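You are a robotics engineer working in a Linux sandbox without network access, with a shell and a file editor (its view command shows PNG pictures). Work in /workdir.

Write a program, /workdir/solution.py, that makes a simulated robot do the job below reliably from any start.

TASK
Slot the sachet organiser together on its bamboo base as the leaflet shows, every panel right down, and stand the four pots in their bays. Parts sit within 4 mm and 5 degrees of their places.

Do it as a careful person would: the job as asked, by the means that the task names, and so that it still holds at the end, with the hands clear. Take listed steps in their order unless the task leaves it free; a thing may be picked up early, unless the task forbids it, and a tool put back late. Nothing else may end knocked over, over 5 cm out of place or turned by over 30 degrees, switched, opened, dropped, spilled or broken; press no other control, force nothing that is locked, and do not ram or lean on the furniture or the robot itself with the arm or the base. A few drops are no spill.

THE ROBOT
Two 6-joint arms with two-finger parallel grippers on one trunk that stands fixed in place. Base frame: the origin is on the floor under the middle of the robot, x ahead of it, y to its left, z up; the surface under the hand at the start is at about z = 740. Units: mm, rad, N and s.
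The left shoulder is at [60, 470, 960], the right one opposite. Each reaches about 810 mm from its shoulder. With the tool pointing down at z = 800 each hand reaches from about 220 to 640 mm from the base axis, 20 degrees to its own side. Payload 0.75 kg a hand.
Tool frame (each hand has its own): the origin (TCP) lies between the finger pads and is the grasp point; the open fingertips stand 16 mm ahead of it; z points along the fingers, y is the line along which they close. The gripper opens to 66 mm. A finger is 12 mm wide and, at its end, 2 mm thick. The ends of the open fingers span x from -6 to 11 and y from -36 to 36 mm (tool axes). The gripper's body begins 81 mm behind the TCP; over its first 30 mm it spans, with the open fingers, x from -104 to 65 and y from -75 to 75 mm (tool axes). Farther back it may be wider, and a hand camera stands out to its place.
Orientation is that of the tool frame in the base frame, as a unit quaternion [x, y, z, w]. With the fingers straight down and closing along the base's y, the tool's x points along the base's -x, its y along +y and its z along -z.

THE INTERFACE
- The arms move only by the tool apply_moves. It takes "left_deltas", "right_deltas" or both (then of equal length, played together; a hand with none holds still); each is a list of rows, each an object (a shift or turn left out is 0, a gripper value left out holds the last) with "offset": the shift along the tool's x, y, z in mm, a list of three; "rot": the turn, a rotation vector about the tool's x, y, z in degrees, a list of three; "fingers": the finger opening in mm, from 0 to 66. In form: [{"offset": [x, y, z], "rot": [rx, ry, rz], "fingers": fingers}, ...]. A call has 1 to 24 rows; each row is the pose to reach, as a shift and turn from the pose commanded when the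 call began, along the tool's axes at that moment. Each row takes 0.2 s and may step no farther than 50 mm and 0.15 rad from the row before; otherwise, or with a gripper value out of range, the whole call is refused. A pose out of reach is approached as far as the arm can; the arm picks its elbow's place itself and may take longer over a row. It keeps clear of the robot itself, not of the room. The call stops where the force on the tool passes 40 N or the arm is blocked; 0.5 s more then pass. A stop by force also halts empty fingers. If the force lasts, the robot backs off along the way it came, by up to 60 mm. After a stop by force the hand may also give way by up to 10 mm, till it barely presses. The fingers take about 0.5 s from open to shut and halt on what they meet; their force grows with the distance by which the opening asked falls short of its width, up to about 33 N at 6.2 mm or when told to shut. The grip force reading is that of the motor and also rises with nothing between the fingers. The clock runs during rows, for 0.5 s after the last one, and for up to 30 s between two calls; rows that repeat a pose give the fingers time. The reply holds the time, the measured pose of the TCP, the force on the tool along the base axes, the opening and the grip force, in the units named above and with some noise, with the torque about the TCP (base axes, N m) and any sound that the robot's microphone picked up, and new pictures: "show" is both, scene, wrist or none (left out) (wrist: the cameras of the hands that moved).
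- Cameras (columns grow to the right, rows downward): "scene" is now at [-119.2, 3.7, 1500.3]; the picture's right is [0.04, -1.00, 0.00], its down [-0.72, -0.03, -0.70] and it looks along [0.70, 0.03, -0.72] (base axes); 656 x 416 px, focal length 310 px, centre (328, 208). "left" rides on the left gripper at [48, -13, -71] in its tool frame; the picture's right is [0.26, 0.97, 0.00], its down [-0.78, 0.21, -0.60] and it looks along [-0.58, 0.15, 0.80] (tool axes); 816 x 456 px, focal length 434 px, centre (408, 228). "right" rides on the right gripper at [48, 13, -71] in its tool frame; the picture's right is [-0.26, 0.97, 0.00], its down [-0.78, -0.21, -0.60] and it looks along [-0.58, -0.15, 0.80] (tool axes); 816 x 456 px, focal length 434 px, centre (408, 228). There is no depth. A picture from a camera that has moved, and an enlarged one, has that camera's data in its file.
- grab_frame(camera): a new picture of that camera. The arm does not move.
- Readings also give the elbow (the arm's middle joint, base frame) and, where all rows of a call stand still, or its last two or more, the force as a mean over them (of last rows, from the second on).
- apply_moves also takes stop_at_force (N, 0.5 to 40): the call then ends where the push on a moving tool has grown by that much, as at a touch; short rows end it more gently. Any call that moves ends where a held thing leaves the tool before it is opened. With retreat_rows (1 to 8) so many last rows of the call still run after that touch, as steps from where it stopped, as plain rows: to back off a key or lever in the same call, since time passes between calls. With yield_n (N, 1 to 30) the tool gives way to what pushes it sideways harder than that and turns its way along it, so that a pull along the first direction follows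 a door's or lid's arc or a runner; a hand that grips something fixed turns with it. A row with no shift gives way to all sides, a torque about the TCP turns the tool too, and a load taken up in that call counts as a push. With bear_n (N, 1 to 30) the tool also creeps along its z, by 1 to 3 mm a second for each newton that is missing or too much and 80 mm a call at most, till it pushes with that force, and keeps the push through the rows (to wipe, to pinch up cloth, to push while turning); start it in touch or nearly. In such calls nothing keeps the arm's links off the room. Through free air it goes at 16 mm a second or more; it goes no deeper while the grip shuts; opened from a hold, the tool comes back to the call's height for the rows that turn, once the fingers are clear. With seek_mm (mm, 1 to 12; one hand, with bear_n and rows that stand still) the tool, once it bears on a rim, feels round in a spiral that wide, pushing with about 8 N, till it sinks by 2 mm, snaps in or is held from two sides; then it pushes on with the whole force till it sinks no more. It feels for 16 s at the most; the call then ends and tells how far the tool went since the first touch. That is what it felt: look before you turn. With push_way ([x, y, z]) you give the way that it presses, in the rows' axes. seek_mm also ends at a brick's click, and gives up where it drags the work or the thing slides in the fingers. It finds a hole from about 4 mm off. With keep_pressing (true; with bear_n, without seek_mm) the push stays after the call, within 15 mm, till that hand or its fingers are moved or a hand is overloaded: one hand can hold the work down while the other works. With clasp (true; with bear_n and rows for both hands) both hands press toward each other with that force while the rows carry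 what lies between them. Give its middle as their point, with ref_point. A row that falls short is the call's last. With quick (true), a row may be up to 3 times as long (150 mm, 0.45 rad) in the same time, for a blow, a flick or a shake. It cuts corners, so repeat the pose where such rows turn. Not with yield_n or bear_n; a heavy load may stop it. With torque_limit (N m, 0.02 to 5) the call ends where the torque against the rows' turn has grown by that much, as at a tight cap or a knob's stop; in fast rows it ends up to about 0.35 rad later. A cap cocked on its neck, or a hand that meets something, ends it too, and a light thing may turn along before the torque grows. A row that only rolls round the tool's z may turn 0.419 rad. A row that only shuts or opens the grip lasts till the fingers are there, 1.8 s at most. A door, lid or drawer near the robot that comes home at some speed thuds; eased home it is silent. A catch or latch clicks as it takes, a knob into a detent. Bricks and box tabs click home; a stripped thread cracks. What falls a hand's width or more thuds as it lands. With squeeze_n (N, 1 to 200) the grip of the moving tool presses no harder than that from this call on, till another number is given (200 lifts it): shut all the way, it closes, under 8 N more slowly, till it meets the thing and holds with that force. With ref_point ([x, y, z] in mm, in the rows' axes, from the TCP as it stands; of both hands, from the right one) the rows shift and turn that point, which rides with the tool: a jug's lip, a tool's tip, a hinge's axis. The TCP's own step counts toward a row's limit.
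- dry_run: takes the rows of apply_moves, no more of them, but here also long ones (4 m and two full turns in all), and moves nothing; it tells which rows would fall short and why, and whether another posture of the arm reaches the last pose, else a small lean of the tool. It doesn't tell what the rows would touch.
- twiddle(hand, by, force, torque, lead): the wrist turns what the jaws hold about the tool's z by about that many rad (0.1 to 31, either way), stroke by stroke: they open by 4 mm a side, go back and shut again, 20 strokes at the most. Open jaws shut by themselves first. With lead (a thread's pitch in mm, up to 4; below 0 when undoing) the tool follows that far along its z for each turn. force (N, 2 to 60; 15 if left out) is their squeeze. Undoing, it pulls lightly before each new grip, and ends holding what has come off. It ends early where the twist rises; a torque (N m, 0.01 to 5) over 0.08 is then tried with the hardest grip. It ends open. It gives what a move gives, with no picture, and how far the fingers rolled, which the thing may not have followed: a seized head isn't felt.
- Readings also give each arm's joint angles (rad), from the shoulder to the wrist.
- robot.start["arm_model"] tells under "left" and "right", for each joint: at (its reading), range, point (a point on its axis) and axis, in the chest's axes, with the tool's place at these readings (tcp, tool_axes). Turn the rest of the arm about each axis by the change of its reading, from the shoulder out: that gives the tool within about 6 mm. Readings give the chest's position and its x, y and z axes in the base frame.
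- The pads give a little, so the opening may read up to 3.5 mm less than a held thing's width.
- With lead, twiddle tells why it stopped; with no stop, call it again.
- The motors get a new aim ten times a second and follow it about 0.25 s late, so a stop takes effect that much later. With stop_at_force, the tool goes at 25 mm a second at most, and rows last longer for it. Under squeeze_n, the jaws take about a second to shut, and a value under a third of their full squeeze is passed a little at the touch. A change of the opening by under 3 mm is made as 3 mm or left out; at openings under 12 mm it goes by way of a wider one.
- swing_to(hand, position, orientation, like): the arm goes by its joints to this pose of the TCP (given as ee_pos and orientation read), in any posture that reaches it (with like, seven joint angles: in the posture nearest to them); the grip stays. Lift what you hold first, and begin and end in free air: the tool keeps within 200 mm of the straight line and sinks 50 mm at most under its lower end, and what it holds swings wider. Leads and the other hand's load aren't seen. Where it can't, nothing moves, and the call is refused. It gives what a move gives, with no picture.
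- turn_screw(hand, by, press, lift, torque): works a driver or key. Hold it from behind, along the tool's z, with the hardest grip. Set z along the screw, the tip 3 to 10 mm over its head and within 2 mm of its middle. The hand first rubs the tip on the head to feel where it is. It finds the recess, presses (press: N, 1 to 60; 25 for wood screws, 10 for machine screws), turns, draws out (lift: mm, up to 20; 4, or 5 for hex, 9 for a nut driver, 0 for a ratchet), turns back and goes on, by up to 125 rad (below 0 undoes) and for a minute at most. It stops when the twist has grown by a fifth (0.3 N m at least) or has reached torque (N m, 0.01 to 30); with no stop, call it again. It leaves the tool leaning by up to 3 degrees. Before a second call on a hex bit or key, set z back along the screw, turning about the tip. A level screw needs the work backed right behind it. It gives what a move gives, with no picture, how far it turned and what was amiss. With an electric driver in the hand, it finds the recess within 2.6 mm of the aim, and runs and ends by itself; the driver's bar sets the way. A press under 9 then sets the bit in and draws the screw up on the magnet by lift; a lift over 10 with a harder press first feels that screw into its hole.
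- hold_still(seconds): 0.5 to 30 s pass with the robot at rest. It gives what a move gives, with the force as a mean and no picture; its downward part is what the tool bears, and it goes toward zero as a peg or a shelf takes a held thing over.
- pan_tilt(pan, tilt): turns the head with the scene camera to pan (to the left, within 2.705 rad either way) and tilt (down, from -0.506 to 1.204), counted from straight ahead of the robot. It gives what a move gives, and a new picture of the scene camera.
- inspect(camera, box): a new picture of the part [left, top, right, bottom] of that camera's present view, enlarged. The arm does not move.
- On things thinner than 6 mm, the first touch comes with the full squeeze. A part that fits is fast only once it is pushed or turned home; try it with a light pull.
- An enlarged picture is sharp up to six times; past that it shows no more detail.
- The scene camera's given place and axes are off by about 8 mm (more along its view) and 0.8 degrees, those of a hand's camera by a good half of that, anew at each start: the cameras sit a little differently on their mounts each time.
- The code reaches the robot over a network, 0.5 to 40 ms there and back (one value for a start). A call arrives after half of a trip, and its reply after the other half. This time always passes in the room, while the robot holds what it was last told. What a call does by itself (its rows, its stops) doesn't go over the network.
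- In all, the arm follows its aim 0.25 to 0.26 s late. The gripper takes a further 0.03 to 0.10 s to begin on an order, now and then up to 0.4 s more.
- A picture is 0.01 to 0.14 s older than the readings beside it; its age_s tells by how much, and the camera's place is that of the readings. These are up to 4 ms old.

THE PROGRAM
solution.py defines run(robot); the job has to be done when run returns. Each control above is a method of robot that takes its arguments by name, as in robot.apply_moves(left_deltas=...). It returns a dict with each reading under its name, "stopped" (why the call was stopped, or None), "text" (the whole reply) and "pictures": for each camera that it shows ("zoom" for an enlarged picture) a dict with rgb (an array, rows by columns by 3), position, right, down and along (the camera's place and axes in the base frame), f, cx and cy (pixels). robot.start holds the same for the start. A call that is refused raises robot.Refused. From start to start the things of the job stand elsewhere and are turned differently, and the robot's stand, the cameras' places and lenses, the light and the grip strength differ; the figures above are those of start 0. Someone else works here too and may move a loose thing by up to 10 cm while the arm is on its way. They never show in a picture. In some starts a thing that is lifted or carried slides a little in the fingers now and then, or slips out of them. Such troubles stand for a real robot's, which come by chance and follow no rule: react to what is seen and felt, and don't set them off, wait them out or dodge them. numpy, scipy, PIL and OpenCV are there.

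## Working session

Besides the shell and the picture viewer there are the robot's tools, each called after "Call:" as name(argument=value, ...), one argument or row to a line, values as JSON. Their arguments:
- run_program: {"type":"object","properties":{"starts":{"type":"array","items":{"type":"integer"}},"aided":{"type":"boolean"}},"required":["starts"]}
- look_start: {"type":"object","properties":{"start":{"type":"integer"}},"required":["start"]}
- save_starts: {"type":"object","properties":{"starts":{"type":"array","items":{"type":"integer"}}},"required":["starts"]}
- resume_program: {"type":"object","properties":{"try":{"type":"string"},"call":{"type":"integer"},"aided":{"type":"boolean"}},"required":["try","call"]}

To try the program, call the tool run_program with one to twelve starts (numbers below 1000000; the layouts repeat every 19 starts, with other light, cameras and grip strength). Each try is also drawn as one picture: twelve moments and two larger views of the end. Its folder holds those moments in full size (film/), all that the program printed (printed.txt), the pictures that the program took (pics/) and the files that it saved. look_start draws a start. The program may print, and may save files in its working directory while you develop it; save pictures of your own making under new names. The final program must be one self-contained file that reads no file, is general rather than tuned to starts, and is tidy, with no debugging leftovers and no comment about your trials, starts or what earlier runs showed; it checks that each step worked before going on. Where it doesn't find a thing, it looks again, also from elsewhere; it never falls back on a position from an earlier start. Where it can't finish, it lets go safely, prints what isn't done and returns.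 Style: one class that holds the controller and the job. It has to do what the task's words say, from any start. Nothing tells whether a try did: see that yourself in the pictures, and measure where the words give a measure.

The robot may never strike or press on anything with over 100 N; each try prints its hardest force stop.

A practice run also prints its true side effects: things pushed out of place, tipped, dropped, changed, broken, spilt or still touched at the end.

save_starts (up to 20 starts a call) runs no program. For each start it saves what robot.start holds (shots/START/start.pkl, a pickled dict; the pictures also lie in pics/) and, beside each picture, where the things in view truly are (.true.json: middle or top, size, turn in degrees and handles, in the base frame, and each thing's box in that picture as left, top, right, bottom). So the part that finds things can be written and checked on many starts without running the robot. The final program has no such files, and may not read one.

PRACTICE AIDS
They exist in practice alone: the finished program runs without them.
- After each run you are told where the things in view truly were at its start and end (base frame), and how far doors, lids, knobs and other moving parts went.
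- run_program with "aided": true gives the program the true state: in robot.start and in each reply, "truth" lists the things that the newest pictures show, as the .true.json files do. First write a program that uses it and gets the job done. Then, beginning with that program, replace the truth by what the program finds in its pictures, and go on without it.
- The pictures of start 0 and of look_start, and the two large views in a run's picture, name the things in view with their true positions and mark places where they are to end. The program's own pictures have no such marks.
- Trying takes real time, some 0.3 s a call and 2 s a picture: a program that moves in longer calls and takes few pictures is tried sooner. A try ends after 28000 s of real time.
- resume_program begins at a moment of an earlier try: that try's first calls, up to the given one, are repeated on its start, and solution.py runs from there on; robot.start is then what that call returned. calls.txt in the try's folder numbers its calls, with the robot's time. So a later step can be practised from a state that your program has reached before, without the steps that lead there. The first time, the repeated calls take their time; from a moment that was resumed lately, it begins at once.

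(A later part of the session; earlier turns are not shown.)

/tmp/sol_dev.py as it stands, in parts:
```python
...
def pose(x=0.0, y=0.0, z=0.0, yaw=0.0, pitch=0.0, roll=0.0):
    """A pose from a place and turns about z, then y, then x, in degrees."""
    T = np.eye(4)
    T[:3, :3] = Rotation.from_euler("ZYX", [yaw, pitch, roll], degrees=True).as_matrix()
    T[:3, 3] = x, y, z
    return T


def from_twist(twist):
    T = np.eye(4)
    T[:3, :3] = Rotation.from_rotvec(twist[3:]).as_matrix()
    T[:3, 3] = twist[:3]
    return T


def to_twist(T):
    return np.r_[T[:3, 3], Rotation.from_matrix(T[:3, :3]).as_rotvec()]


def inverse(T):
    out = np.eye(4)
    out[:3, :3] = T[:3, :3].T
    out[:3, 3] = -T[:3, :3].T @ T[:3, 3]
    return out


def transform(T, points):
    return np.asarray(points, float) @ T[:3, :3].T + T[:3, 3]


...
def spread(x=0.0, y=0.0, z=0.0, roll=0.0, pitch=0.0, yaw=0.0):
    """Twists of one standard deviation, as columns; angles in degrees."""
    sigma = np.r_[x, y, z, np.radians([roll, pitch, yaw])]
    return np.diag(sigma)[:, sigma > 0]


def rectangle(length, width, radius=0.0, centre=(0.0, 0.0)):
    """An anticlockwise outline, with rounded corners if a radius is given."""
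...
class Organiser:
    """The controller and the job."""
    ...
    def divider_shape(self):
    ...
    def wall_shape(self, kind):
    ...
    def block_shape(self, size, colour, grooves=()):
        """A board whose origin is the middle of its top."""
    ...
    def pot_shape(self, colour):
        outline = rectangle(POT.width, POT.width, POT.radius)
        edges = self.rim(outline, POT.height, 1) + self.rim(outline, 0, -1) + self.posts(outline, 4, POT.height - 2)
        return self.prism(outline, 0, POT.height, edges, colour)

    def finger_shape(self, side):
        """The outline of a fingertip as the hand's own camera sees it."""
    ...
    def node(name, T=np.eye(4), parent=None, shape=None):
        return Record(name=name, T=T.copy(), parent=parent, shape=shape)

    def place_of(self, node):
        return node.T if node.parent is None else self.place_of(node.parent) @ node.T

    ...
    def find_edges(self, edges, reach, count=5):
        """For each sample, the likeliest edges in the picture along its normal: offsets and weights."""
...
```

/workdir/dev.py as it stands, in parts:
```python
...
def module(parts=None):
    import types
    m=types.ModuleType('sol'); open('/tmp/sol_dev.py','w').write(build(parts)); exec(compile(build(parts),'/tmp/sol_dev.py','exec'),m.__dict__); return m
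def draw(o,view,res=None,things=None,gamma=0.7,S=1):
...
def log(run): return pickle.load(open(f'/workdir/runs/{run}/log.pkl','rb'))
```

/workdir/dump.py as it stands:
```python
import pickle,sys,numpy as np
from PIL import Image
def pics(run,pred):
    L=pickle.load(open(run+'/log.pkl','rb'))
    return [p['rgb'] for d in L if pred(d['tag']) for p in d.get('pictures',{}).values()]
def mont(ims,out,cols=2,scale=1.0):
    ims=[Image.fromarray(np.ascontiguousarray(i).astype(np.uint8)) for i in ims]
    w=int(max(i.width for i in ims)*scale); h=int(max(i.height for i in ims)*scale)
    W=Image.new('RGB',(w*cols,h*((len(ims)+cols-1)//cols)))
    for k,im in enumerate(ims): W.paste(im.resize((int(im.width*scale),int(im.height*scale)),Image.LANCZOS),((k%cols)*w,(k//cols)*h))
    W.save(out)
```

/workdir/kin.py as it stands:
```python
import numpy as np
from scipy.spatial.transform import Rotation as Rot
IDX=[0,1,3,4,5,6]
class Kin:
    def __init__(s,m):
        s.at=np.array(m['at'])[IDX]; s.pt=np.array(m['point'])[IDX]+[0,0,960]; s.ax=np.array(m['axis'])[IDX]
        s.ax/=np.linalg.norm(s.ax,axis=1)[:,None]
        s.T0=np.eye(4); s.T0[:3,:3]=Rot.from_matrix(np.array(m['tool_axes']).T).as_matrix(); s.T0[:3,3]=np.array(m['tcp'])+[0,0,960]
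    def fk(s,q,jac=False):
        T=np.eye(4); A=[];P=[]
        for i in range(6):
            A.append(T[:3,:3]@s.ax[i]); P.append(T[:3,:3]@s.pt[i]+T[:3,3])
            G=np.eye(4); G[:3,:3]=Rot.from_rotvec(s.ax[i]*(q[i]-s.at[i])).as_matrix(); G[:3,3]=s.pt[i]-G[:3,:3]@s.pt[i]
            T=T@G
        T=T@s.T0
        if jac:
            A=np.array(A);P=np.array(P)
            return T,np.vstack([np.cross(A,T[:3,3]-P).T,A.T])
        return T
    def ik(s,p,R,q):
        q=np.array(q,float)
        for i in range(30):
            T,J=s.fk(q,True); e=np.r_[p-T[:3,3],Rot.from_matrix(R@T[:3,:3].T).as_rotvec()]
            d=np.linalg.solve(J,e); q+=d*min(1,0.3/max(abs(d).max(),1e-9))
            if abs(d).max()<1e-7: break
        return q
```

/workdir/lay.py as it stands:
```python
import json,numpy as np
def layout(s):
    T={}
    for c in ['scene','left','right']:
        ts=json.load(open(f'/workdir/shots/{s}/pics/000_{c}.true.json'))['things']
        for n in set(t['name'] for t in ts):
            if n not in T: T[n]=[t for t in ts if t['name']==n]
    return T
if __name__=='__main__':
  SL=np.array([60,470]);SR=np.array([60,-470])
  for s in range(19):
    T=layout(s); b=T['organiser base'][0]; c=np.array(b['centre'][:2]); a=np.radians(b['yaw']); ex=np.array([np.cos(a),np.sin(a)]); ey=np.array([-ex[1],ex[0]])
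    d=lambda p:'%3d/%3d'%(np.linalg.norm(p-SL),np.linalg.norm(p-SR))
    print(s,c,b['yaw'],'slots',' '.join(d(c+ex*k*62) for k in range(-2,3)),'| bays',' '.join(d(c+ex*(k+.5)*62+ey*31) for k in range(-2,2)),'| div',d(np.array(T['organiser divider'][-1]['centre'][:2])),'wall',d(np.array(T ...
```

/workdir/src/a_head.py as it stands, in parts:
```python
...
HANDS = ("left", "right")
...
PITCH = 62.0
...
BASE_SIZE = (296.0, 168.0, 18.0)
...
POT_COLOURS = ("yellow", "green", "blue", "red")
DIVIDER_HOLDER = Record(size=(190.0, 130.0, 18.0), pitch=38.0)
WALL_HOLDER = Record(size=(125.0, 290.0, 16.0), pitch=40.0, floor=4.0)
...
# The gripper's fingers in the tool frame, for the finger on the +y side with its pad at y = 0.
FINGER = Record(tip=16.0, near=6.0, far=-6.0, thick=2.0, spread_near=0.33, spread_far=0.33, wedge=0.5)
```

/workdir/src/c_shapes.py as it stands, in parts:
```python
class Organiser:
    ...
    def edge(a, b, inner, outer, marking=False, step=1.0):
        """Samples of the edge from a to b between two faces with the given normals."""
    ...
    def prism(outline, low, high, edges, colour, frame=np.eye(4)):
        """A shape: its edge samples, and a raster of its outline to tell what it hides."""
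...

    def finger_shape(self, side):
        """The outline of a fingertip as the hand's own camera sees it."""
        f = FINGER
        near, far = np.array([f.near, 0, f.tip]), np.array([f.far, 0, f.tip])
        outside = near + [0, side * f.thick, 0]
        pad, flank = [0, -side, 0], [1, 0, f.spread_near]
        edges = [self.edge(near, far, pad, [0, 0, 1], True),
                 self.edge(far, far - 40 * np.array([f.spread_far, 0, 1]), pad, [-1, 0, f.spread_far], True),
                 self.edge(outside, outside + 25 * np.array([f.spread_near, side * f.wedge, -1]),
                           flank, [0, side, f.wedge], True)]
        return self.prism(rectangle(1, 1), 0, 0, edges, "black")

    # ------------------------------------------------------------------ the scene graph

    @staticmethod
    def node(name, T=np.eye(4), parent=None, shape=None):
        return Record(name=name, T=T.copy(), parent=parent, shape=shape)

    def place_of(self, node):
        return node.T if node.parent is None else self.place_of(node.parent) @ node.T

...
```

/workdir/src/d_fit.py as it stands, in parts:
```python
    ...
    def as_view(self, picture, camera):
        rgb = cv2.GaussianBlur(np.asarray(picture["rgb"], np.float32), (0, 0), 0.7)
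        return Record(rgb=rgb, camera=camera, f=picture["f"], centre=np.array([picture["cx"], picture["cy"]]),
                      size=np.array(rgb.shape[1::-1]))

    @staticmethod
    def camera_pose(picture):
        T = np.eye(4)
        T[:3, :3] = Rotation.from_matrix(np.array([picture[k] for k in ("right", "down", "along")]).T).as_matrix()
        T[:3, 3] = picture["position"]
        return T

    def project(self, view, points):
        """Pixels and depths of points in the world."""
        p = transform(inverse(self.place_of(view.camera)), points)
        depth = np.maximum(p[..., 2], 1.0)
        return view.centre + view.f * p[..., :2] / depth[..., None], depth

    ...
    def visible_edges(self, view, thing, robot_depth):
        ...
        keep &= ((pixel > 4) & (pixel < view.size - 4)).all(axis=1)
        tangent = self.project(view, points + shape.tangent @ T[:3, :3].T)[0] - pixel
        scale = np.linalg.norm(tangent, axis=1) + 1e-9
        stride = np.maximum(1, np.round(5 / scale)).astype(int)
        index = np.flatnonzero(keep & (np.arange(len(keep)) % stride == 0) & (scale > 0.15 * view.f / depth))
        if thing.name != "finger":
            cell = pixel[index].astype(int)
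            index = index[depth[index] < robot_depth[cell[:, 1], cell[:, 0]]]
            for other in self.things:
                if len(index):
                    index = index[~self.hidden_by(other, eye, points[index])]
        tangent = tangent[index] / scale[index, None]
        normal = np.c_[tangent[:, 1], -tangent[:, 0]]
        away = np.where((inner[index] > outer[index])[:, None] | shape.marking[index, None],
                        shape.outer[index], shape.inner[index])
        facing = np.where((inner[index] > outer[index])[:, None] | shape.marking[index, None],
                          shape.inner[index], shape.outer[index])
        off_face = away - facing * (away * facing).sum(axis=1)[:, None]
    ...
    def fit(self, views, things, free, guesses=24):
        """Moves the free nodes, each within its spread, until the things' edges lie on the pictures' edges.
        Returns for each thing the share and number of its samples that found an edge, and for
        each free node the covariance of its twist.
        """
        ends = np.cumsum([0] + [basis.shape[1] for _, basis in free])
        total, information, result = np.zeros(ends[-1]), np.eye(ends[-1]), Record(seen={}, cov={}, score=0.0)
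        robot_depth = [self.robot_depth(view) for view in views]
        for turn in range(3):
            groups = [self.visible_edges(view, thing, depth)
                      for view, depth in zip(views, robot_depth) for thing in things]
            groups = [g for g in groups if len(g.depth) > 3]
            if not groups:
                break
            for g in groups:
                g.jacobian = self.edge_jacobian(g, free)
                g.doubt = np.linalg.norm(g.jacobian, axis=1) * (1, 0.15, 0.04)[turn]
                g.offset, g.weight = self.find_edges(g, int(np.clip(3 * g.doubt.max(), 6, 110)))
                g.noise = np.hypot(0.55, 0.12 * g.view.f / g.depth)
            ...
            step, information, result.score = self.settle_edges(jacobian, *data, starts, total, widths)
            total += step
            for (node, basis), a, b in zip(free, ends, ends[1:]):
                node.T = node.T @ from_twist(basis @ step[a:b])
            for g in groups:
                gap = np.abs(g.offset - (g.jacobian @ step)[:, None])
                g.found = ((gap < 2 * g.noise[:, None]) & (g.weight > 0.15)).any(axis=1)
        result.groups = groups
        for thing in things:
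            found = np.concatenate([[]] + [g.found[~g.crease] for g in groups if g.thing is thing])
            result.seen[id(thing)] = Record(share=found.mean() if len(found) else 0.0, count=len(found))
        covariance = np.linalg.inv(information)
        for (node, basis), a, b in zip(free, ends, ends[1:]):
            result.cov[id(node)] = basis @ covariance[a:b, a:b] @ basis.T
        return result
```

```bash
cd /workdir && python3 - <<'E'
import re
s=open('src/d_fit.py').read()
s=s.replace('''        return Record(rgb=rgb, camera=camera, f=picture["f"], centre=np.array([picture["cx"], picture["cy"]]),
                      size=np.array(rgb.shape[1::-1]))
''','''        return Record(rgb=rgb, camera=camera, f=picture["f"], centre=np.array([picture["cx"], picture["cy"]]),
                      size=np.array(rgb.shape[1::-1]), extra=[])
''')
s=s.replace("for view, depth in zip(views, robot_depth) for thing in things]","for view, depth in zip(views, robot_depth) for thing in things + view.extra]")
s=s.replace("        for thing in things:\n            found","        for thing in things + [thing for view in views for thing in view.extra]:\n            found")
s=s.replace('''            for other in self.things:
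                if len(index):''','''            for other in self.things:
                if len(index) and (other is not thing or shape.colour == "black"):''')
s+='''
    def robot_depth(self, view):
        """For each pixel, the depth beyond which the robot's own hands and arms hide things."""
        depth = np.full(view.size[::-1], 1e9, np.float32)
        hulls = []
        for hand in self.hands.values():
            tool = self.place_of(hand.tool)
            for side, part in product((1, -1), FINGER_HULLS):
                hulls.append(transform(tool, (np.array(part) + [0, hand.gap / 2, 0]) * [1, side, 1]))
            if view.camera is not hand.camera:
                hulls += [transform(tool, list(product(*box))) for box in HAND_BOXES]
                cube = ARM_RADIUS * np.array(list(product((-1, 1), repeat=3)))
                hulls += [np.vstack([a + cube, b + cube]) for a, b in zip(hand.links, hand.links[1:])]
        for hull in hulls:
            pixel, distance = self.project(view, hull)
            if distance.max() > 1:
                mask = np.zeros(depth.shape, np.uint8)
                outline = cv2.convexHull(np.clip(pixel, -3e4, 3e4).astype(np.int32))
                cv2.fillConvexPoly(mask, outline, 1)
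                cv2.polylines(mask, [outline], True, 1, 9)
                depth[mask > 0] = np.minimum(depth[mask > 0], distance.mean())
        return depth
'''
open('src/d_fit.py','w').write(s)
s=open('src/a_head.py').read()
s+='''FINGER_HULLS = (((6, 0, 16), (-6, 0, 16), (6, 2, 16), (-6, 2, 16), (-26, 0, -50), (26, 0, -50), (18, 33, -30),
                 (-18, 33, -30)),
                ((15, 5, -36), (17, 50, -36), (24, 0, -50), (26, 50, -46), (-26, 50, -50), (-26, 0, -50),
                 (28, 0, -68), (28, 50, -68), (-26, 0, -68), (-26, 50, -68)))
HAND_BOXES = (((-40, 40), (-78, 78), (-200, -68)), ((-104, 68), (-30, 30), (-135, -66)))
ARM_RADIUS = 32.0
'''
open('src/a_head.py','w').write(s)
E
cat > w0.py <<'E'
from dev import *
from lay import layout
import time
m=module('abcd'); globals().update({k:v for k,v in vars(m).items() if k[:2]!='__'})
from kin import Kin,IDX
def mk():
    o=Organiser(); o.random=np.random.default_rng(0); o.hands={}; o.things=[]; return o
def world(o,T):
    def P(t,z): return pose(*t['centre'][:2],z,t['yaw'])
    base=o.node('base',P(T['organiser base'][0],758),None,o.block_shape(BASE_SIZE,'bamboo',[rectangle(*m.GROOVE,0,(k*PITCH,0)) for k in range(-2,3)]))
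    d=T['organiser divider'][2]; dh=o.node('dh',P(d,758),None,o.block_shape(DIVIDER_HOLDER.size,'grey'))
    w=T['tall organiser wall'][0]; wh=o.node('wh',P(w,756)@pose(yaw=-90),None,o.block_shape(WALL_HOLDER.size,'grey'))
    ds=[o.node('div',pose(38*k,0,0,90),dh,o.divider_shape()) for k in range(-2,3)]
    ws=[o.node(n,pose(40*k,0,-12,90),wh,o.wall_shape(n)) for k,n in zip((-1,0,1),('notched','tall','low'))]
    ps=[o.node(c,P([T[n][0] for n in T if n.startswith(c)][0],740),None,o.pot_shape(c)) for c in POT_COLOURS]
    o.things=[base,dh,wh]+ds+ws+ps
    return base,dh,wh,ds,ws,ps
def read(d,h):
    T=np.eye(4); T[:3,:3]=Rotation.from_quat(d[h+'_orientation']).as_matrix(); T[:3,3]=d[h+'_ee_pos']; return T
def hand(o,d,h,p):
    tool=o.node('tool',read(d,h)); cam=o.node('cam',inverse(tool.T)@o.camera_pose(p),tool)
    o.hands={h:Record(tool=tool,camera=cam,gap=d[h+'_finger_gap'],links=[])}; return o.hands[h]
def fingercal(o,L,h,gaps=(0,1,2,3)):
    D=[d for d in L if d['tag']=='fing' and h in d['pictures']]
    H=hand(o,D[0],h,D[0]['pictures'][h]); T0=H.camera.T.copy(); V=[]
    for k in gaps:
        d=D[k]; v=o.as_view(d['pictures'][h],H.camera); V.append(v)
        v.extra=[o.node('finger',pose(0,s*d[h+'_finger_gap']/2),H.tool,o.finger_shape(s)) for s in(1,-1)]
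    r=o.fit(V,[],[(H.camera,spread(2.5,2.5,5,.5,.5,.5))])
    return H,T0,V,r
E
cat > t4.py <<'E'
from w0 import *
o=mk(); ims=[]
for s in range(4):
  L=log('009_start%d'%s)
  for h in HANDS:
    H,T0,V,r=fingercal(o,L,h)
    print(s,h,to_twist(inverse(T0)@H.camera.T)*[1,1,1,57,57,57],np.array([x.share for x in r.seen.values()]),r.score)
    if s==0 and h=='left':
        for v,g in zip(V,(66,44,26,8)):
            H.gap=g; im=draw(o,v,r); im[o.robot_depth(v)<1e8,2]+=40; ims.append(im)
mont(ims,'pics/m1.png',2,1)
E
python3 t4.py
```

```text
0 left [-3.14  2.06 -4.01 -0.8   2.51  3.54] [0.61 0.19 0.65 0.19 0.58 0.25 0.55 0.17] 264.271488692494
0 right [ 2.96 -1.2  -2.4  -1.57 -1.22 -4.61] [0.05 0.58 0.18 0.57 0.   0.58 0.   0.61] 215.53816364786354
1 left [ 4.54 -0.09  5.96  0.7  -4.77 -2.72] [0.19 0.58 0.14 0.64 0.12 0.74 0.15 0.44] 209.18049516477203
1 right [11.49  2.99  0.78  1.22 -3.64 -0.98] [0.24 0.52 0.47 0.51 0.38 0.63 0.36 0.59] 220.437927898432
2 left [-4.25  0.63 -4.38 -0.73  2.29  3.86] [0.6  0.12 0.64 0.27 0.56 0.53 0.53 0.55] 262.5697016148331
2 right [ 3.19  3.98 -7.51  1.83 -0.71 -0.24] [0.27 0.27 0.33 0.28 0.57 0.34 0.27 0.33] 169.32164082675484
3 left [-9.14 -1.41  6.49  0.18  3.39  2.75] [0.53 0.1  0.56 0.18 0.57 0.41 0.57 0.27] 228.1496072240805
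3 right [ 5.66 -0.33  3.17 -0.32 -2.57 -3.74] [0.23 0.56 0.25 0.62 0.72 0.65 0.42 0.59] 270.29579613359925
```

View /workdir/pics/m1.png

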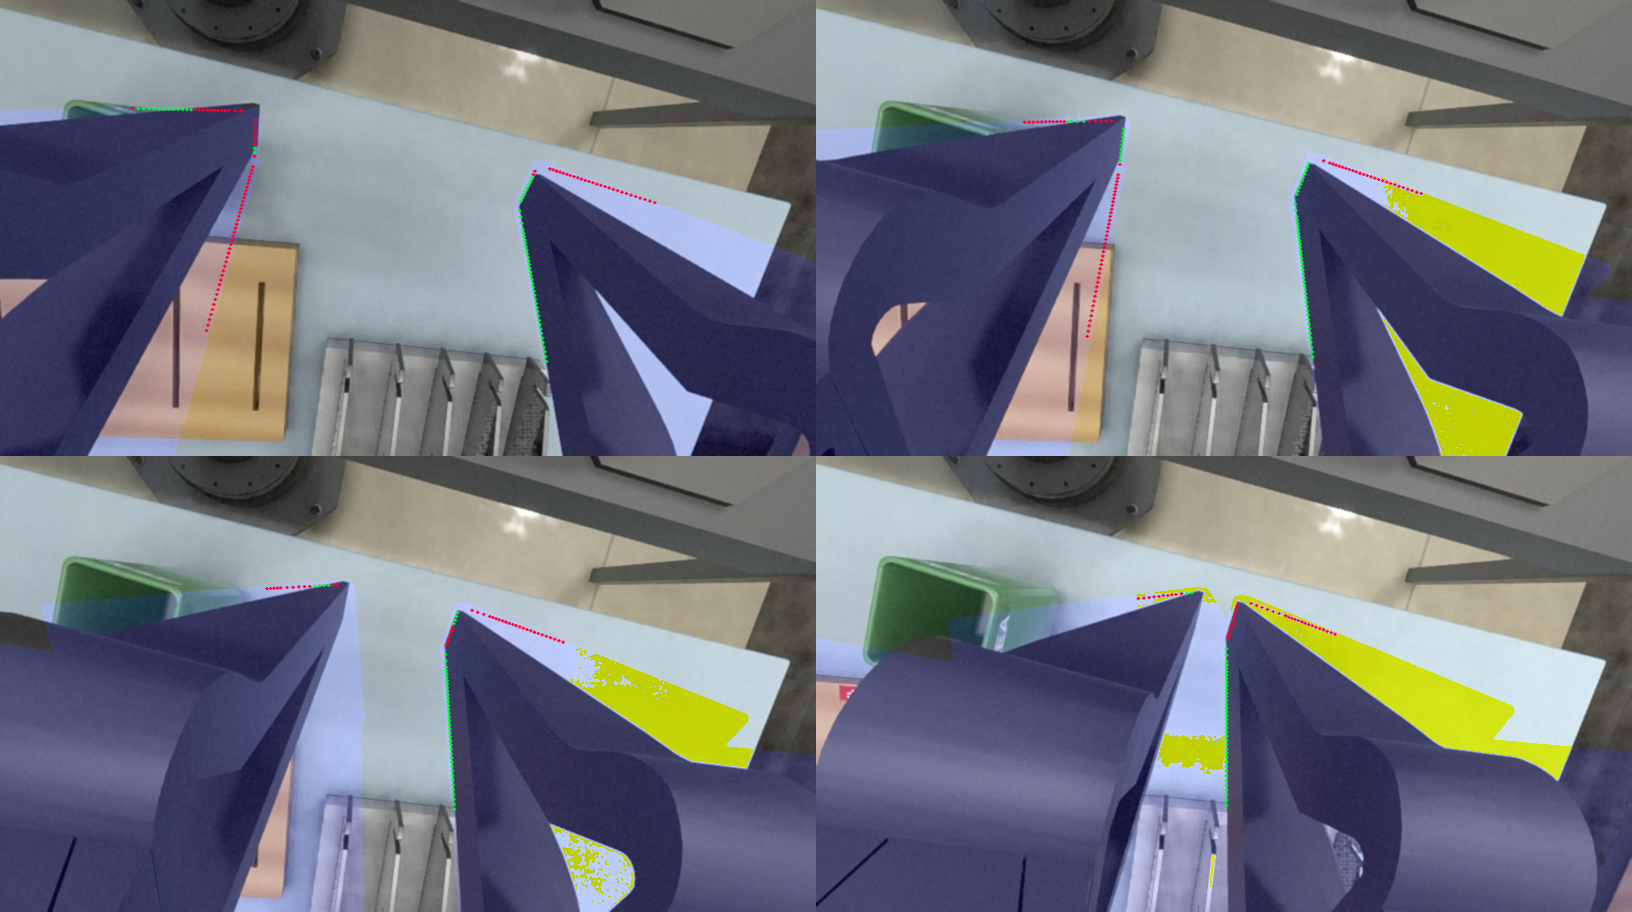

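```bash
cd /workdir && cat > t5.py <<'E'
from w0 import *
from scipy.optimize import least_squares
o=mk()
L=log('009_start0'); d=[d for d in L if d['tag']=='fing'][0]; H=hand(o,d,'left',d['pictures']['left']); C0=H.camera.T
obs={(1,66,'in'):[(520,205),(562,456)],(-1,66,'in'):[(258,144),(85,456)],(1,66,'out'):[(540,175),(756,297)],(-1,66,'out'):[(254,103),(0,126)],
(1,26,'in'):[(445,189),(459,456)],(-1,26,'in'):[(330,180),(240,420)],(1,26,'out'):[(463,156),(690,305)],(-1,26,'out'):[(343,125),(112,178)],
(1,66,'tip'):[(536,175),(520,205)],(-1,66,'tip'):[(259,104),(258,144)],(1,43.9,'tip'):[(494,164),(479,197)],(-1,43.9,'tip'):[(309,117),(306,153)],(1,8.1,'tip'):[(421,146),(411,180)]}
def lines(x):
    return {'in':(np.array([x[0],x[1],16]),np.array([x[2],x[3],-1])),'out':(np.array([x[4],x[5],16]),np.array([x[6],x[7],-1])),'tip':(np.array([0,0,16.]),np.array([1,0,0.]))}
def res(x):
    C=C0@from_twist(x[8:14]); Ls=lines(x); out=[]
    for (s,g,k),pts in obs.items():
        a,b=Ls[k]; a=(a+[0,g/2,0])*[1,s,1]; b=b*[1,s,1]
        n=np.cross(a-C[:3,3],b)@C[:3,:3]; n/=np.hypot(*n[:2])
        out+=[n@[u-408,v-228,434.3] for u,v in pts]
    return np.r_[out,x[8:11]/[2.5,2.5,5],x[11:14]/0.008,(x[0]+x[4])/.1,x[1]/.1]
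r=least_squares(res,np.r_[-6,0,-.3,0,6,2,.3,.5,np.zeros(6)]); print(r.x.round(3).tolist(),r.fun)
E
python3 t5.py
```

```text
[-4.53, 0.112, -0.403, 0.117, 4.531, 3.249, 0.239, 0.361, 3.521, 4.109, -4.563, -0.003, -0.008, -0.003] [ 0.22 -1.6  -1.18 -0.75  0.27  0.18  1.04 -0.42  0.57  1.71  4.67  0.91  0.45 -0.62 -0.2  -0.09  0.57 -0.29 -0.09  1.21  1.04  0.19 -0.32  1.4   0.17  0.55  1.41  1.64 -0.91 -0.37 -1.04 -0.32  0.01
  1.12]
```

```bash
cd /workdir && python3 - <<'E'
s=open('src/c_shapes.py').read()
a=s.index("    def finger_shape"); b=s.index("    # ------------------------------------------------------------------ the scene graph")
s=s[:a]+'''    def finger_shape(self, side):
        """The outline of a fingertip as the hand's own camera sees it."""
        tip, inner, outer = np.array(FINGER_EDGES) * [1, side, 1]
        pad = [0, -side, 0]
        edges = [self.edge(*tip, pad, [0, 0, 1], True), self.edge(*inner, pad, [-1, 0, 0], True),
                 self.edge(*outer, [1, 0, 0], [0, side, 0], True)]
        return self.prism(rectangle(1, 1), 0, 0, edges, "black")

'''+s[b:]
open('src/c_shapes.py','w').write(s)
s=open('src/a_head.py').read()
a=s.index("FINGER = "); b=s.index("FINGER_HULLS")
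s=s[:a]+'''FINGER_EDGES = (((4.5, 0, 16), (-4.5, 0, 16)), ((-4.5, 0.1, 16), (-20.6, 4.8, -24)), ((4.5, 3.2, 16), (11.7, 14.1, -14)))
'''+s[b:]
open('src/a_head.py','w').write(s)
E
cat > t5.py <<'E'
from w0 import *
from scipy.optimize import least_squares
o=mk(); Ls=[log('009_start%d'%s) for s in range(4)]
x=np.r_[-4.53,0.112,-0.403,0.117,4.531,3.249,0.239,0.361,0,0]
def E(x): return np.array([[(4.5,-4.5*x[8],16+4.5*x[9]),(-4.5,4.5*x[8],16-4.5*x[9])],[(x[0],x[1],16),(x[0]+40*x[2],x[1]+40*x[3],-24)],[(x[4],x[5],16),(x[4]+30*x[6],x[5]+30*x[7],-14)]])
for it in range(3):
  m.FINGER_EDGES=E(x); data=[]; C0=[];C1=[]; ims=[]
  for L in Ls:
    for h in HANDS:
      H,T0,V,r=fingercal(o,L,h); C0.append(T0); C1.append(to_twist(inverse(T0)@H.camera.T))
      print(h,C1[-1]*[1,1,1,57,57,57],np.array([z.share for z in r.seen.values()]))
      if len(C0)==1: ims=[draw(o,v,r) for v in V]
      for g in r.groups:
        off,w=o.find_edges(g,6); ok=w[:,0]>0.3; P=transform(inverse(o.place_of(g.thing)),g.points); s=np.sign(g.thing.T[1,3])
        k=np.where(abs(P[:,2]-16)<0.55,0,np.where(P[:,0]<0,1,2)); uv=g.pixel+off[:,:1]*g.normal
        for j in range(3):
            if (ok&(k==j)).sum()>2: data.append((len(C0)-1,s,abs(g.thing.T[1,3]),j,np.c_[uv-g.view.centre,np.full(len(uv),g.view.f)][ok&(k==j)]))
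  def res(y):
    e=E(y); out=[]; Cs=[C0[i]@from_twist(y[10+6*i:16+6*i]) for i in range(8)]
    for i,s,g,j,rays in data:
        a,b=(e[j]+[0,g,0])*[1,s,1]; C=Cs[i]; n=np.cross(a-C[:3,3],b-a)@C[:3,:3]; out.append(rays@n/np.hypot(*n[:2]))
    return np.r_[np.concatenate(out),(y[10:].reshape(8,6)/[2.5,2.5,5,.008,.008,.008]).ravel(),(y[0]+y[4])/.1,y[8]/.01,y[9]/.01]
  r=least_squares(res,np.r_[x,np.ravel(C1)],loss='soft_l1',f_scale=.5); x=r.x[:10]; print(x.round(3).tolist(),np.percentile(abs(r.fun),[50,90,99]))
print(E(x).round(2).tolist()); print(r.x[10:].reshape(8,6)*[1,1,1,57,57,57])
mont(ims,'pics/m1.png',2,1)
E
python3 t5.py | tail -22
```

```text
right [  0.58  -2.99 -10.47  -0.06   0.08  -0.23] [1. 1. 1. 1. 1. 1. 1. 1.]
left [-2.77  2.7   2.25  0.11  0.01  0.13] [1. 1. 1. 1. 1. 1. 1. 1.]
right [ 0.91  0.32  3.18 -0.27 -0.33 -0.1 ] [1. 1. 1. 1. 1. 1. 1. 1.]
[-4.833, -0.131, -0.357, 0.1, 4.833, 1.704, 0.202, 0.441, -0.005, 0.001] [0.11 0.28 0.69]
left [ 2.31  4.78 -4.78 -0.01  0.11 -0.26] [1.   0.96 1.   1.   1.   1.   1.   1.  ]
right [-0.32  7.41 -4.4  -0.3  -0.03  0.12] [1.   1.   0.99 1.   0.98 1.   1.   1.  ]
left [-4.73  3.22 -0.06  0.18  0.24  0.12] [1. 1. 1. 1. 1. 1. 1. 1.]
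right [ 3.92 -0.98 -0.94 -0.35  0.18  0.59] [0.97 1.   0.97 1.   1.   1.   1.   1.  ]
left [ 0.56  3.63 -5.11  0.08  0.2  -0.06] [1. 1. 1. 1. 1. 1. 1. 1.]
right [  0.57  -2.99 -10.46  -0.06   0.09  -0.23] [1. 1. 1. 1. 1. 1. 1. 1.]
left [-2.76  2.7   2.25  0.11  0.    0.13] [1. 1. 1. 1. 1. 1. 1. 1.]
right [ 0.9   0.32  3.19 -0.27 -0.33 -0.1 ] [1. 1. 1. 1. 1. 1. 1. 1.]
[-4.833, -0.131, -0.357, 0.1, 4.833, 1.702, 0.202, 0.441, -0.005, 0.001] [0.11 0.28 0.7 ]
[[[4.5, 0.02, 16.0], [-4.5, -0.02, 16.0]], [[-4.83, -0.13, 16.0], [-19.1, 3.87, -24.0]], [[4.83, 1.7, 16.0], [10.91, 14.94, -14.0]]]
[[  2.31   4.8   -4.78  -0.01   0.1   -0.26]
 [ -0.34   7.44  -4.41  -0.29  -0.02   0.12]
 [ -4.74   3.22  -0.06   0.18   0.24   0.11]
 [  3.94  -1.    -0.94  -0.36   0.17   0.59]
 [  0.52   3.63  -5.1    0.08   0.22  -0.06]
 [  0.57  -3.   -10.46  -0.07   0.08  -0.22]
 [ -2.78   2.69   2.25   0.1    0.01   0.13]
 [  0.91   0.31   3.19  -0.28  -0.33  -0.09]]
```

```bash
cd /workdir && python3 - <<'E'
s=open('src/a_head.py').read()
a=s.index("FINGER_EDGES"); 
s=s[:a]+'''FINGER_EDGES = (((4.5, 0, 16), (-4.5, 0, 16)), ((-4.83, -0.13, 16), (-19.1, 3.87, -24)),
                ((4.83, 1.7, 16), (10.91, 14.94, -14)))
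FINGER_HULLS = (((5, 0, 16), (-5, 0, 16), (5, 2, 16), (-28, 6, -50), (16, 6, -40), (14, 25, -30), (-20, 25, -30)),
                ((16, 5, -36), (16, 45, -34), (23, 5, -48), (24, 45, -44), (-26, 45, -50), (-28, 6, -50),
                 (28, 7, -66), (28, 45, -66), (-32, 8, -66), (-26, 45, -66)))
'''+s[s.index("HAND_BOXES"):]
open('src/a_head.py','w').write(s)
E
cat > t6.py <<'E'
from w0 import *
o=mk(); out={}; ims=[]
for s in range(4):
  L=log('009_start%d'%s); T=layout(s)
  base,dh,wh,ds,ws,ps=world(o,T); o.hands={}
  sc=[d for d in L if d['tag']=='pt'][0]['pictures']['scene']; cam=o.node('cam',o.camera_pose(sc))
  V=[o.as_view(d['pictures']['zoom'],cam) for d in L if d['tag'][:2]=='z ']+[o.as_view(sc,cam)]
  r=o.fit(V[:1],[base],[(cam,spread(6,6,14,.6,.6,.6))])
  r=o.fit(V,o.things,[(cam,spread(3,3,5,.3,.3,.3))]+[(n,spread(1,1,0,0,0,.7)) for n in [dh,wh]+ps],guesses=4)
  for h in HANDS:
    H,T0,V,r=fingercal(o,L,h,(0,2)); C=H.camera.T.copy()
    if s==0 and h=='left':
        for v,g in zip(V,(66,26)):
            H.gap=g; im=draw(o,v,r); im[o.robot_depth(v)<1e8,2]=200; ims.append(im)
    corr=np.eye(4); rows=[]
    for d in [d for d in L if d['tag']=='slow' and h in d.get('pictures',{})]:
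        H=hand(o,d,h,d['pictures'][h]); H.camera.T=C; R0=H.tool.T.copy(); H.tool.T=R0@corr
        v=o.as_view(d['pictures'][h],H.camera); t=time.time()
        r=o.fit([v],[base,dh,wh]+ds+ws,[(H.tool,spread(5,5,5,2,2,2))],guesses=60)
        e=to_twist(inverse(R0)@H.tool.T); sb=r.seen[id(base)]
        print(s,h,R0[:3,3].round(),e*[1,1,1,57,57,57],round(sb.share,2),sb.count,np.sqrt(np.diag(r.cov[id(H.tool)]))*[1,1,1,57,57,57],round(time.time()-t,2))
        if sb.share>.8: corr=inverse(R0)@H.tool.T; rows.append(dict(q=np.array(d[h+'_joint angles'])[IDX],T=H.tool.T.copy(),R=R0,cov=r.cov[id(H.tool)],cmd=d['cmd'][h]))
        if s==0 and len(rows) in(1,9): ims.append(draw(o,v,r))
    out[s,h]=(L[0]['arm_model'][h],rows)
pickle.dump(out,open('cal.pkl','wb'))
mont(ims[:6],'pics/m1.png',2,1)
E
python3 t6.py > t6.out; sed -n '1,44p' t6.out; awk '{print $1,$2}' t6.out | uniq -c; python3 -c "
import pickle; print({k:len(v[1]) for k,v in pickle.load(open('/workdir/cal.pkl','rb')).items()})"
```

```text
0 left [251.  84. 981.] [ 7.88 -5.65 -3.17  1.18  0.11 -0.23] 1.0 332 [0.38 0.28 0.22 0.04 0.08 0.02] 0.13
0 left [456. 125. 934.] [ 6.96 -0.15 -0.92  1.06  0.84 -0.14] 0.98 428 [0.2  0.4  0.33 0.09 0.08 0.06] 0.11
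0 left [ 492.  405. 1065.] [ 3.97 -2.23 -1.33 -1.22 -0.3   0.02] 1.0 264 [0.22 0.64 0.64 0.1  0.05 0.04] 0.12
0 left [413. 115. 946.] [ 6.5  -2.49 -0.58  1.27  0.4  -0.25] 0.92 380 [0.24 0.32 0.36 0.07 0.08 0.04] 0.14
0 left [457. 133. 921.] [ 7.08 -0.67 -1.04  1.16  0.76 -0.13] 0.96 418 [0.18 0.39 0.3  0.1  0.07 0.06] 0.1
0 left [369. 183. 914.] [ 0.57 -4.33 -1.49  0.35 -0.93 -0.04] 0.99 472 [0.19 0.23 0.22 0.07 0.06 0.02] 0.11
0 left [ 546.  420. 1021.] [ 4.82 -1.86  0.1  -1.12 -0.11 -0.06] 0.9 298 [0.14 0.41 0.84 0.07 0.05 0.04] 0.09
0 left [381. 189. 913.] [ 2.23 -5.28 -0.37  0.29 -1.13 -0.16] 0.98 465 [0.23 0.23 0.19 0.07 0.08 0.02] 0.12
0 left [ 241.  243. 1046.] [ 7.17 -6.55 -2.19  1.02 -0.93 -0.16] 1.0 320 [0.62 0.26 0.26 0.03 0.1  0.02] 0.14
0 left [416.  72. 954.] [ 6.81 -2.78 -1.28  1.16  0.19 -0.12] 0.99 443 [0.4  0.43 0.36 0.1  0.1  0.05] 0.1
0 left [231. -10. 954.] [ 8.59 -2.92 -4.36  0.61  1.03 -0.31] 0.98 312 [0.36 0.46 0.53 0.07 0.07 0.04] 0.12
0 left [444. 198. 974.] [ 1.14 -2.94 -0.32 -0.48 -1.04 -0.1 ] 0.96 340 [0.18 0.37 0.4  0.09 0.07 0.02] 0.11
0 left [ 384.  485. 1032.] [ 4.31 -2.5  -1.19 -1.12  0.77  0.05] 0.99 308 [0.16 0.46 0.39 0.06 0.03 0.04] 0.11
0 left [337. 134. 930.] [ 7.66 -5.2  -1.52  1.1  -0.11 -0.19] 1.0 383 [0.29 0.32 0.29 0.07 0.09 0.03] 0.11
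0 left [ 229.  202. 1066.] [ 7.08 -7.1  -2.11  1.   -0.91 -0.26] 1.0 353 [0.59 0.29 0.24 0.03 0.1  0.02] 0.14
0 left [428. 188. 929.] [ 0.62 -2.82 -0.79 -0.41 -1.07 -0.02] 0.96 420 [0.14 0.35 0.21 0.09 0.05 0.03] 0.11
0 left [285. 211. 990.] [ 3.78 -6.46 -1.55  0.76 -1.1  -0.23] 1.0 374 [0.39 0.2  0.17 0.03 0.08 0.02] 0.17
0 left [430. 124. 959.] [ 6.16 -2.35  0.62  1.36 -0.01 -0.13] 0.89 389 [0.33 0.41 0.34 0.08 0.1  0.06] 0.11
0 left [ 536.  435. 1046.] [ 3.11 -1.58  0.09 -0.91  0.74  0.07] 0.94 366 [0.44 0.62 0.9  0.08 0.08 0.04] 0.11
0 left [411. 140. 965.] [ 5.45 -3.8   0.17  1.14 -0.52 -0.1 ] 1.0 426 [0.42 0.2  0.26 0.04 0.1  0.03] 0.11
0 left [ 267.  102. 1068.] [ 6.63 -6.28 -1.99  1.15 -0.5  -0.21] 1.0 397 [0.54 0.27 0.22 0.03 0.09 0.02] 0.15
0 left [453. 202. 950.] [ 0.57 -1.83 -0.96 -0.7  -0.77 -0.07] 1.0 362 [0.16 0.35 0.38 0.07 0.06 0.03] 0.1
0 right [ 506. -219.  941.] [ 5.05 -1.76  0.3  -2.64 -0.41 -3.59] 0.97 370 [0.33 0.53 0.33 0.07 0.04 0.04] 0.13
0 right [ 514. -462.  952.] [ 1.56 -3.82 -0.57 -2.67  0.65 -3.15] 0.5 141 [0.2  0.36 0.48 0.05 0.02 0.03] 0.11
0 right [389. -64. 948.] [ 5.09 -4.76  0.44  0.07  2.34 -3.81] 0.99 403 [0.26 0.29 0.19 0.06 0.06 0.02] 0.13
0 right [ 246. -105.  939.] [ 1.91 -9.85  2.28  1.38  1.01 -4.05] 1.0 220 [0.31 0.18 0.16 0.04 0.05 0.03] 0.12
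0 right [ 508. -374.  974.] [ 3.74 -2.88 -0.94 -2.52 -0.16 -3.37] 0.86 199 [0.15 0.32 0.43 0.04 0.03 0.04] 0.13
0 right [ 513. -361.  980.] [ 3.26 -2.48 -1.05 -2.61  0.43 -3.36] 0.95 220 [0.1  0.34 0.46 0.04 0.03 0.03] 0.12
0 right [414. -87. 982.] [ 8.82 -1.93 -0.4  -1.72  1.53 -3.87] 0.99 381 [0.21 0.51 0.56 0.09 0.06 0.03] 0.12
0 right [ 465. -229.  929.] [ 3.37 -1.28 -0.13 -2.58  0.44 -3.62] 0.92 345 [0.08 0.51 0.5  0.06 0.03 0.04] 0.13
0 right [484. -81. 947.] [ 6.73 -1.98 -1.37 -1.48  2.   -3.78] 1.0 398 [0.15 0.47 0.51 0.08 0.05 0.03] 0.13
0 right [ 351. -109. 1016.] [ 6.98 -6.74 -0.03 -0.97  2.21 -3.76] 0.96 415 [0.26 0.55 0.28 0.09 0.04 0.03] 0.15
0 right [ 282. -239. 1052.] [ 7.35 -5.6   0.06 -1.37  2.   -3.82] 0.89 318 [0.27 0.58 0.27 0.07 0.03 0.03] 0.15
0 right [ 269. -477. 1027.] [  6.11 -16.13  -1.37  -1.23  -0.66  -3.01] 0.31 184 [0.3  0.72 0.97 0.07 0.04 0.05] 0.13
0 right [ 328. -363. 1053.] [ 4.41 -2.68 -0.89 -2.47  0.99 -3.48] 0.81 274 [0.2  0.73 0.47 0.07 0.02 0.04] 0.14
0 right [ 408. -255. 1025.] [ 7.91 -2.58 -1.8  -2.72 -0.44 -3.58] 0.92 334 [0.47 0.64 0.76 0.09 0.06 0.05] 0.11
0 right [ 547. -287. 1014.] [ 4.62  0.52 -8.93 -1.63  1.89 -3.24] 0.88 299 [0.15 0.66 1.34 0.08 0.06 0.05] 0.11
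0 right [284. -38. 921.] [ 7.91 -7.83  2.29  0.61  1.46 -4.02] 0.99 366 [0.23 0.4  0.23 0.07 0.05 0.02] 0.16
0 right [ 474. -267.  945.] [  2.32 -13.75   1.42  -1.3    0.23  -3.31] 0.58 299 [0.1  0.51 0.51 0.09 0.03 0.04] 0.13
0 right [ 462. -354.  928.] [ 1.33 -1.23  0.04 -2.23  1.32 -3.51] 0.83 156 [0.24 0.32 0.33 0.05 0.03 0.04] 0.12
0 right [ 332. -424. 1005.] [ 1.95 -2.47 -0.09 -2.64  0.58 -3.46] 0.74 208 [0.22 0.49 0.39 0.05 0.02 0.04] 0.13
0 right [ 407. -150.  985.] [ 5.38 -3.93  0.19 -1.52  2.23 -3.7 ] 0.93 375 [0.2  0.34 0.17 0.07 0.03 0.03] 0.16
0 right [ 486. -240. 1043.] [ 6.73 -0.89 -3.06 -2.32  0.76 -3.65] 0.95 332 [0.45 0.88 1.13 0.11 0.08 0.05] 0.11
0 right [ 518. -324.  937.] [ 3.2  -1.89 -0.24 -2.52  0.45 -3.38] 0.9 193 [0.1  0.27 0.36 0.04 0.02 0.03] 0.13
     22 0 left
     22 0 right
     22 1 left
     22 1 right
     22 2 left
     22 2 right
     22 3 left
     22 3 right
{(0, 'left'): 22, (0, 'right'): 18, (1, 'left'): 22, (1, 'right'): 9, (2, 'left'): 19, (2, 'right'): 5, (3, 'left'): 22, (3, 'right'): 16}
```

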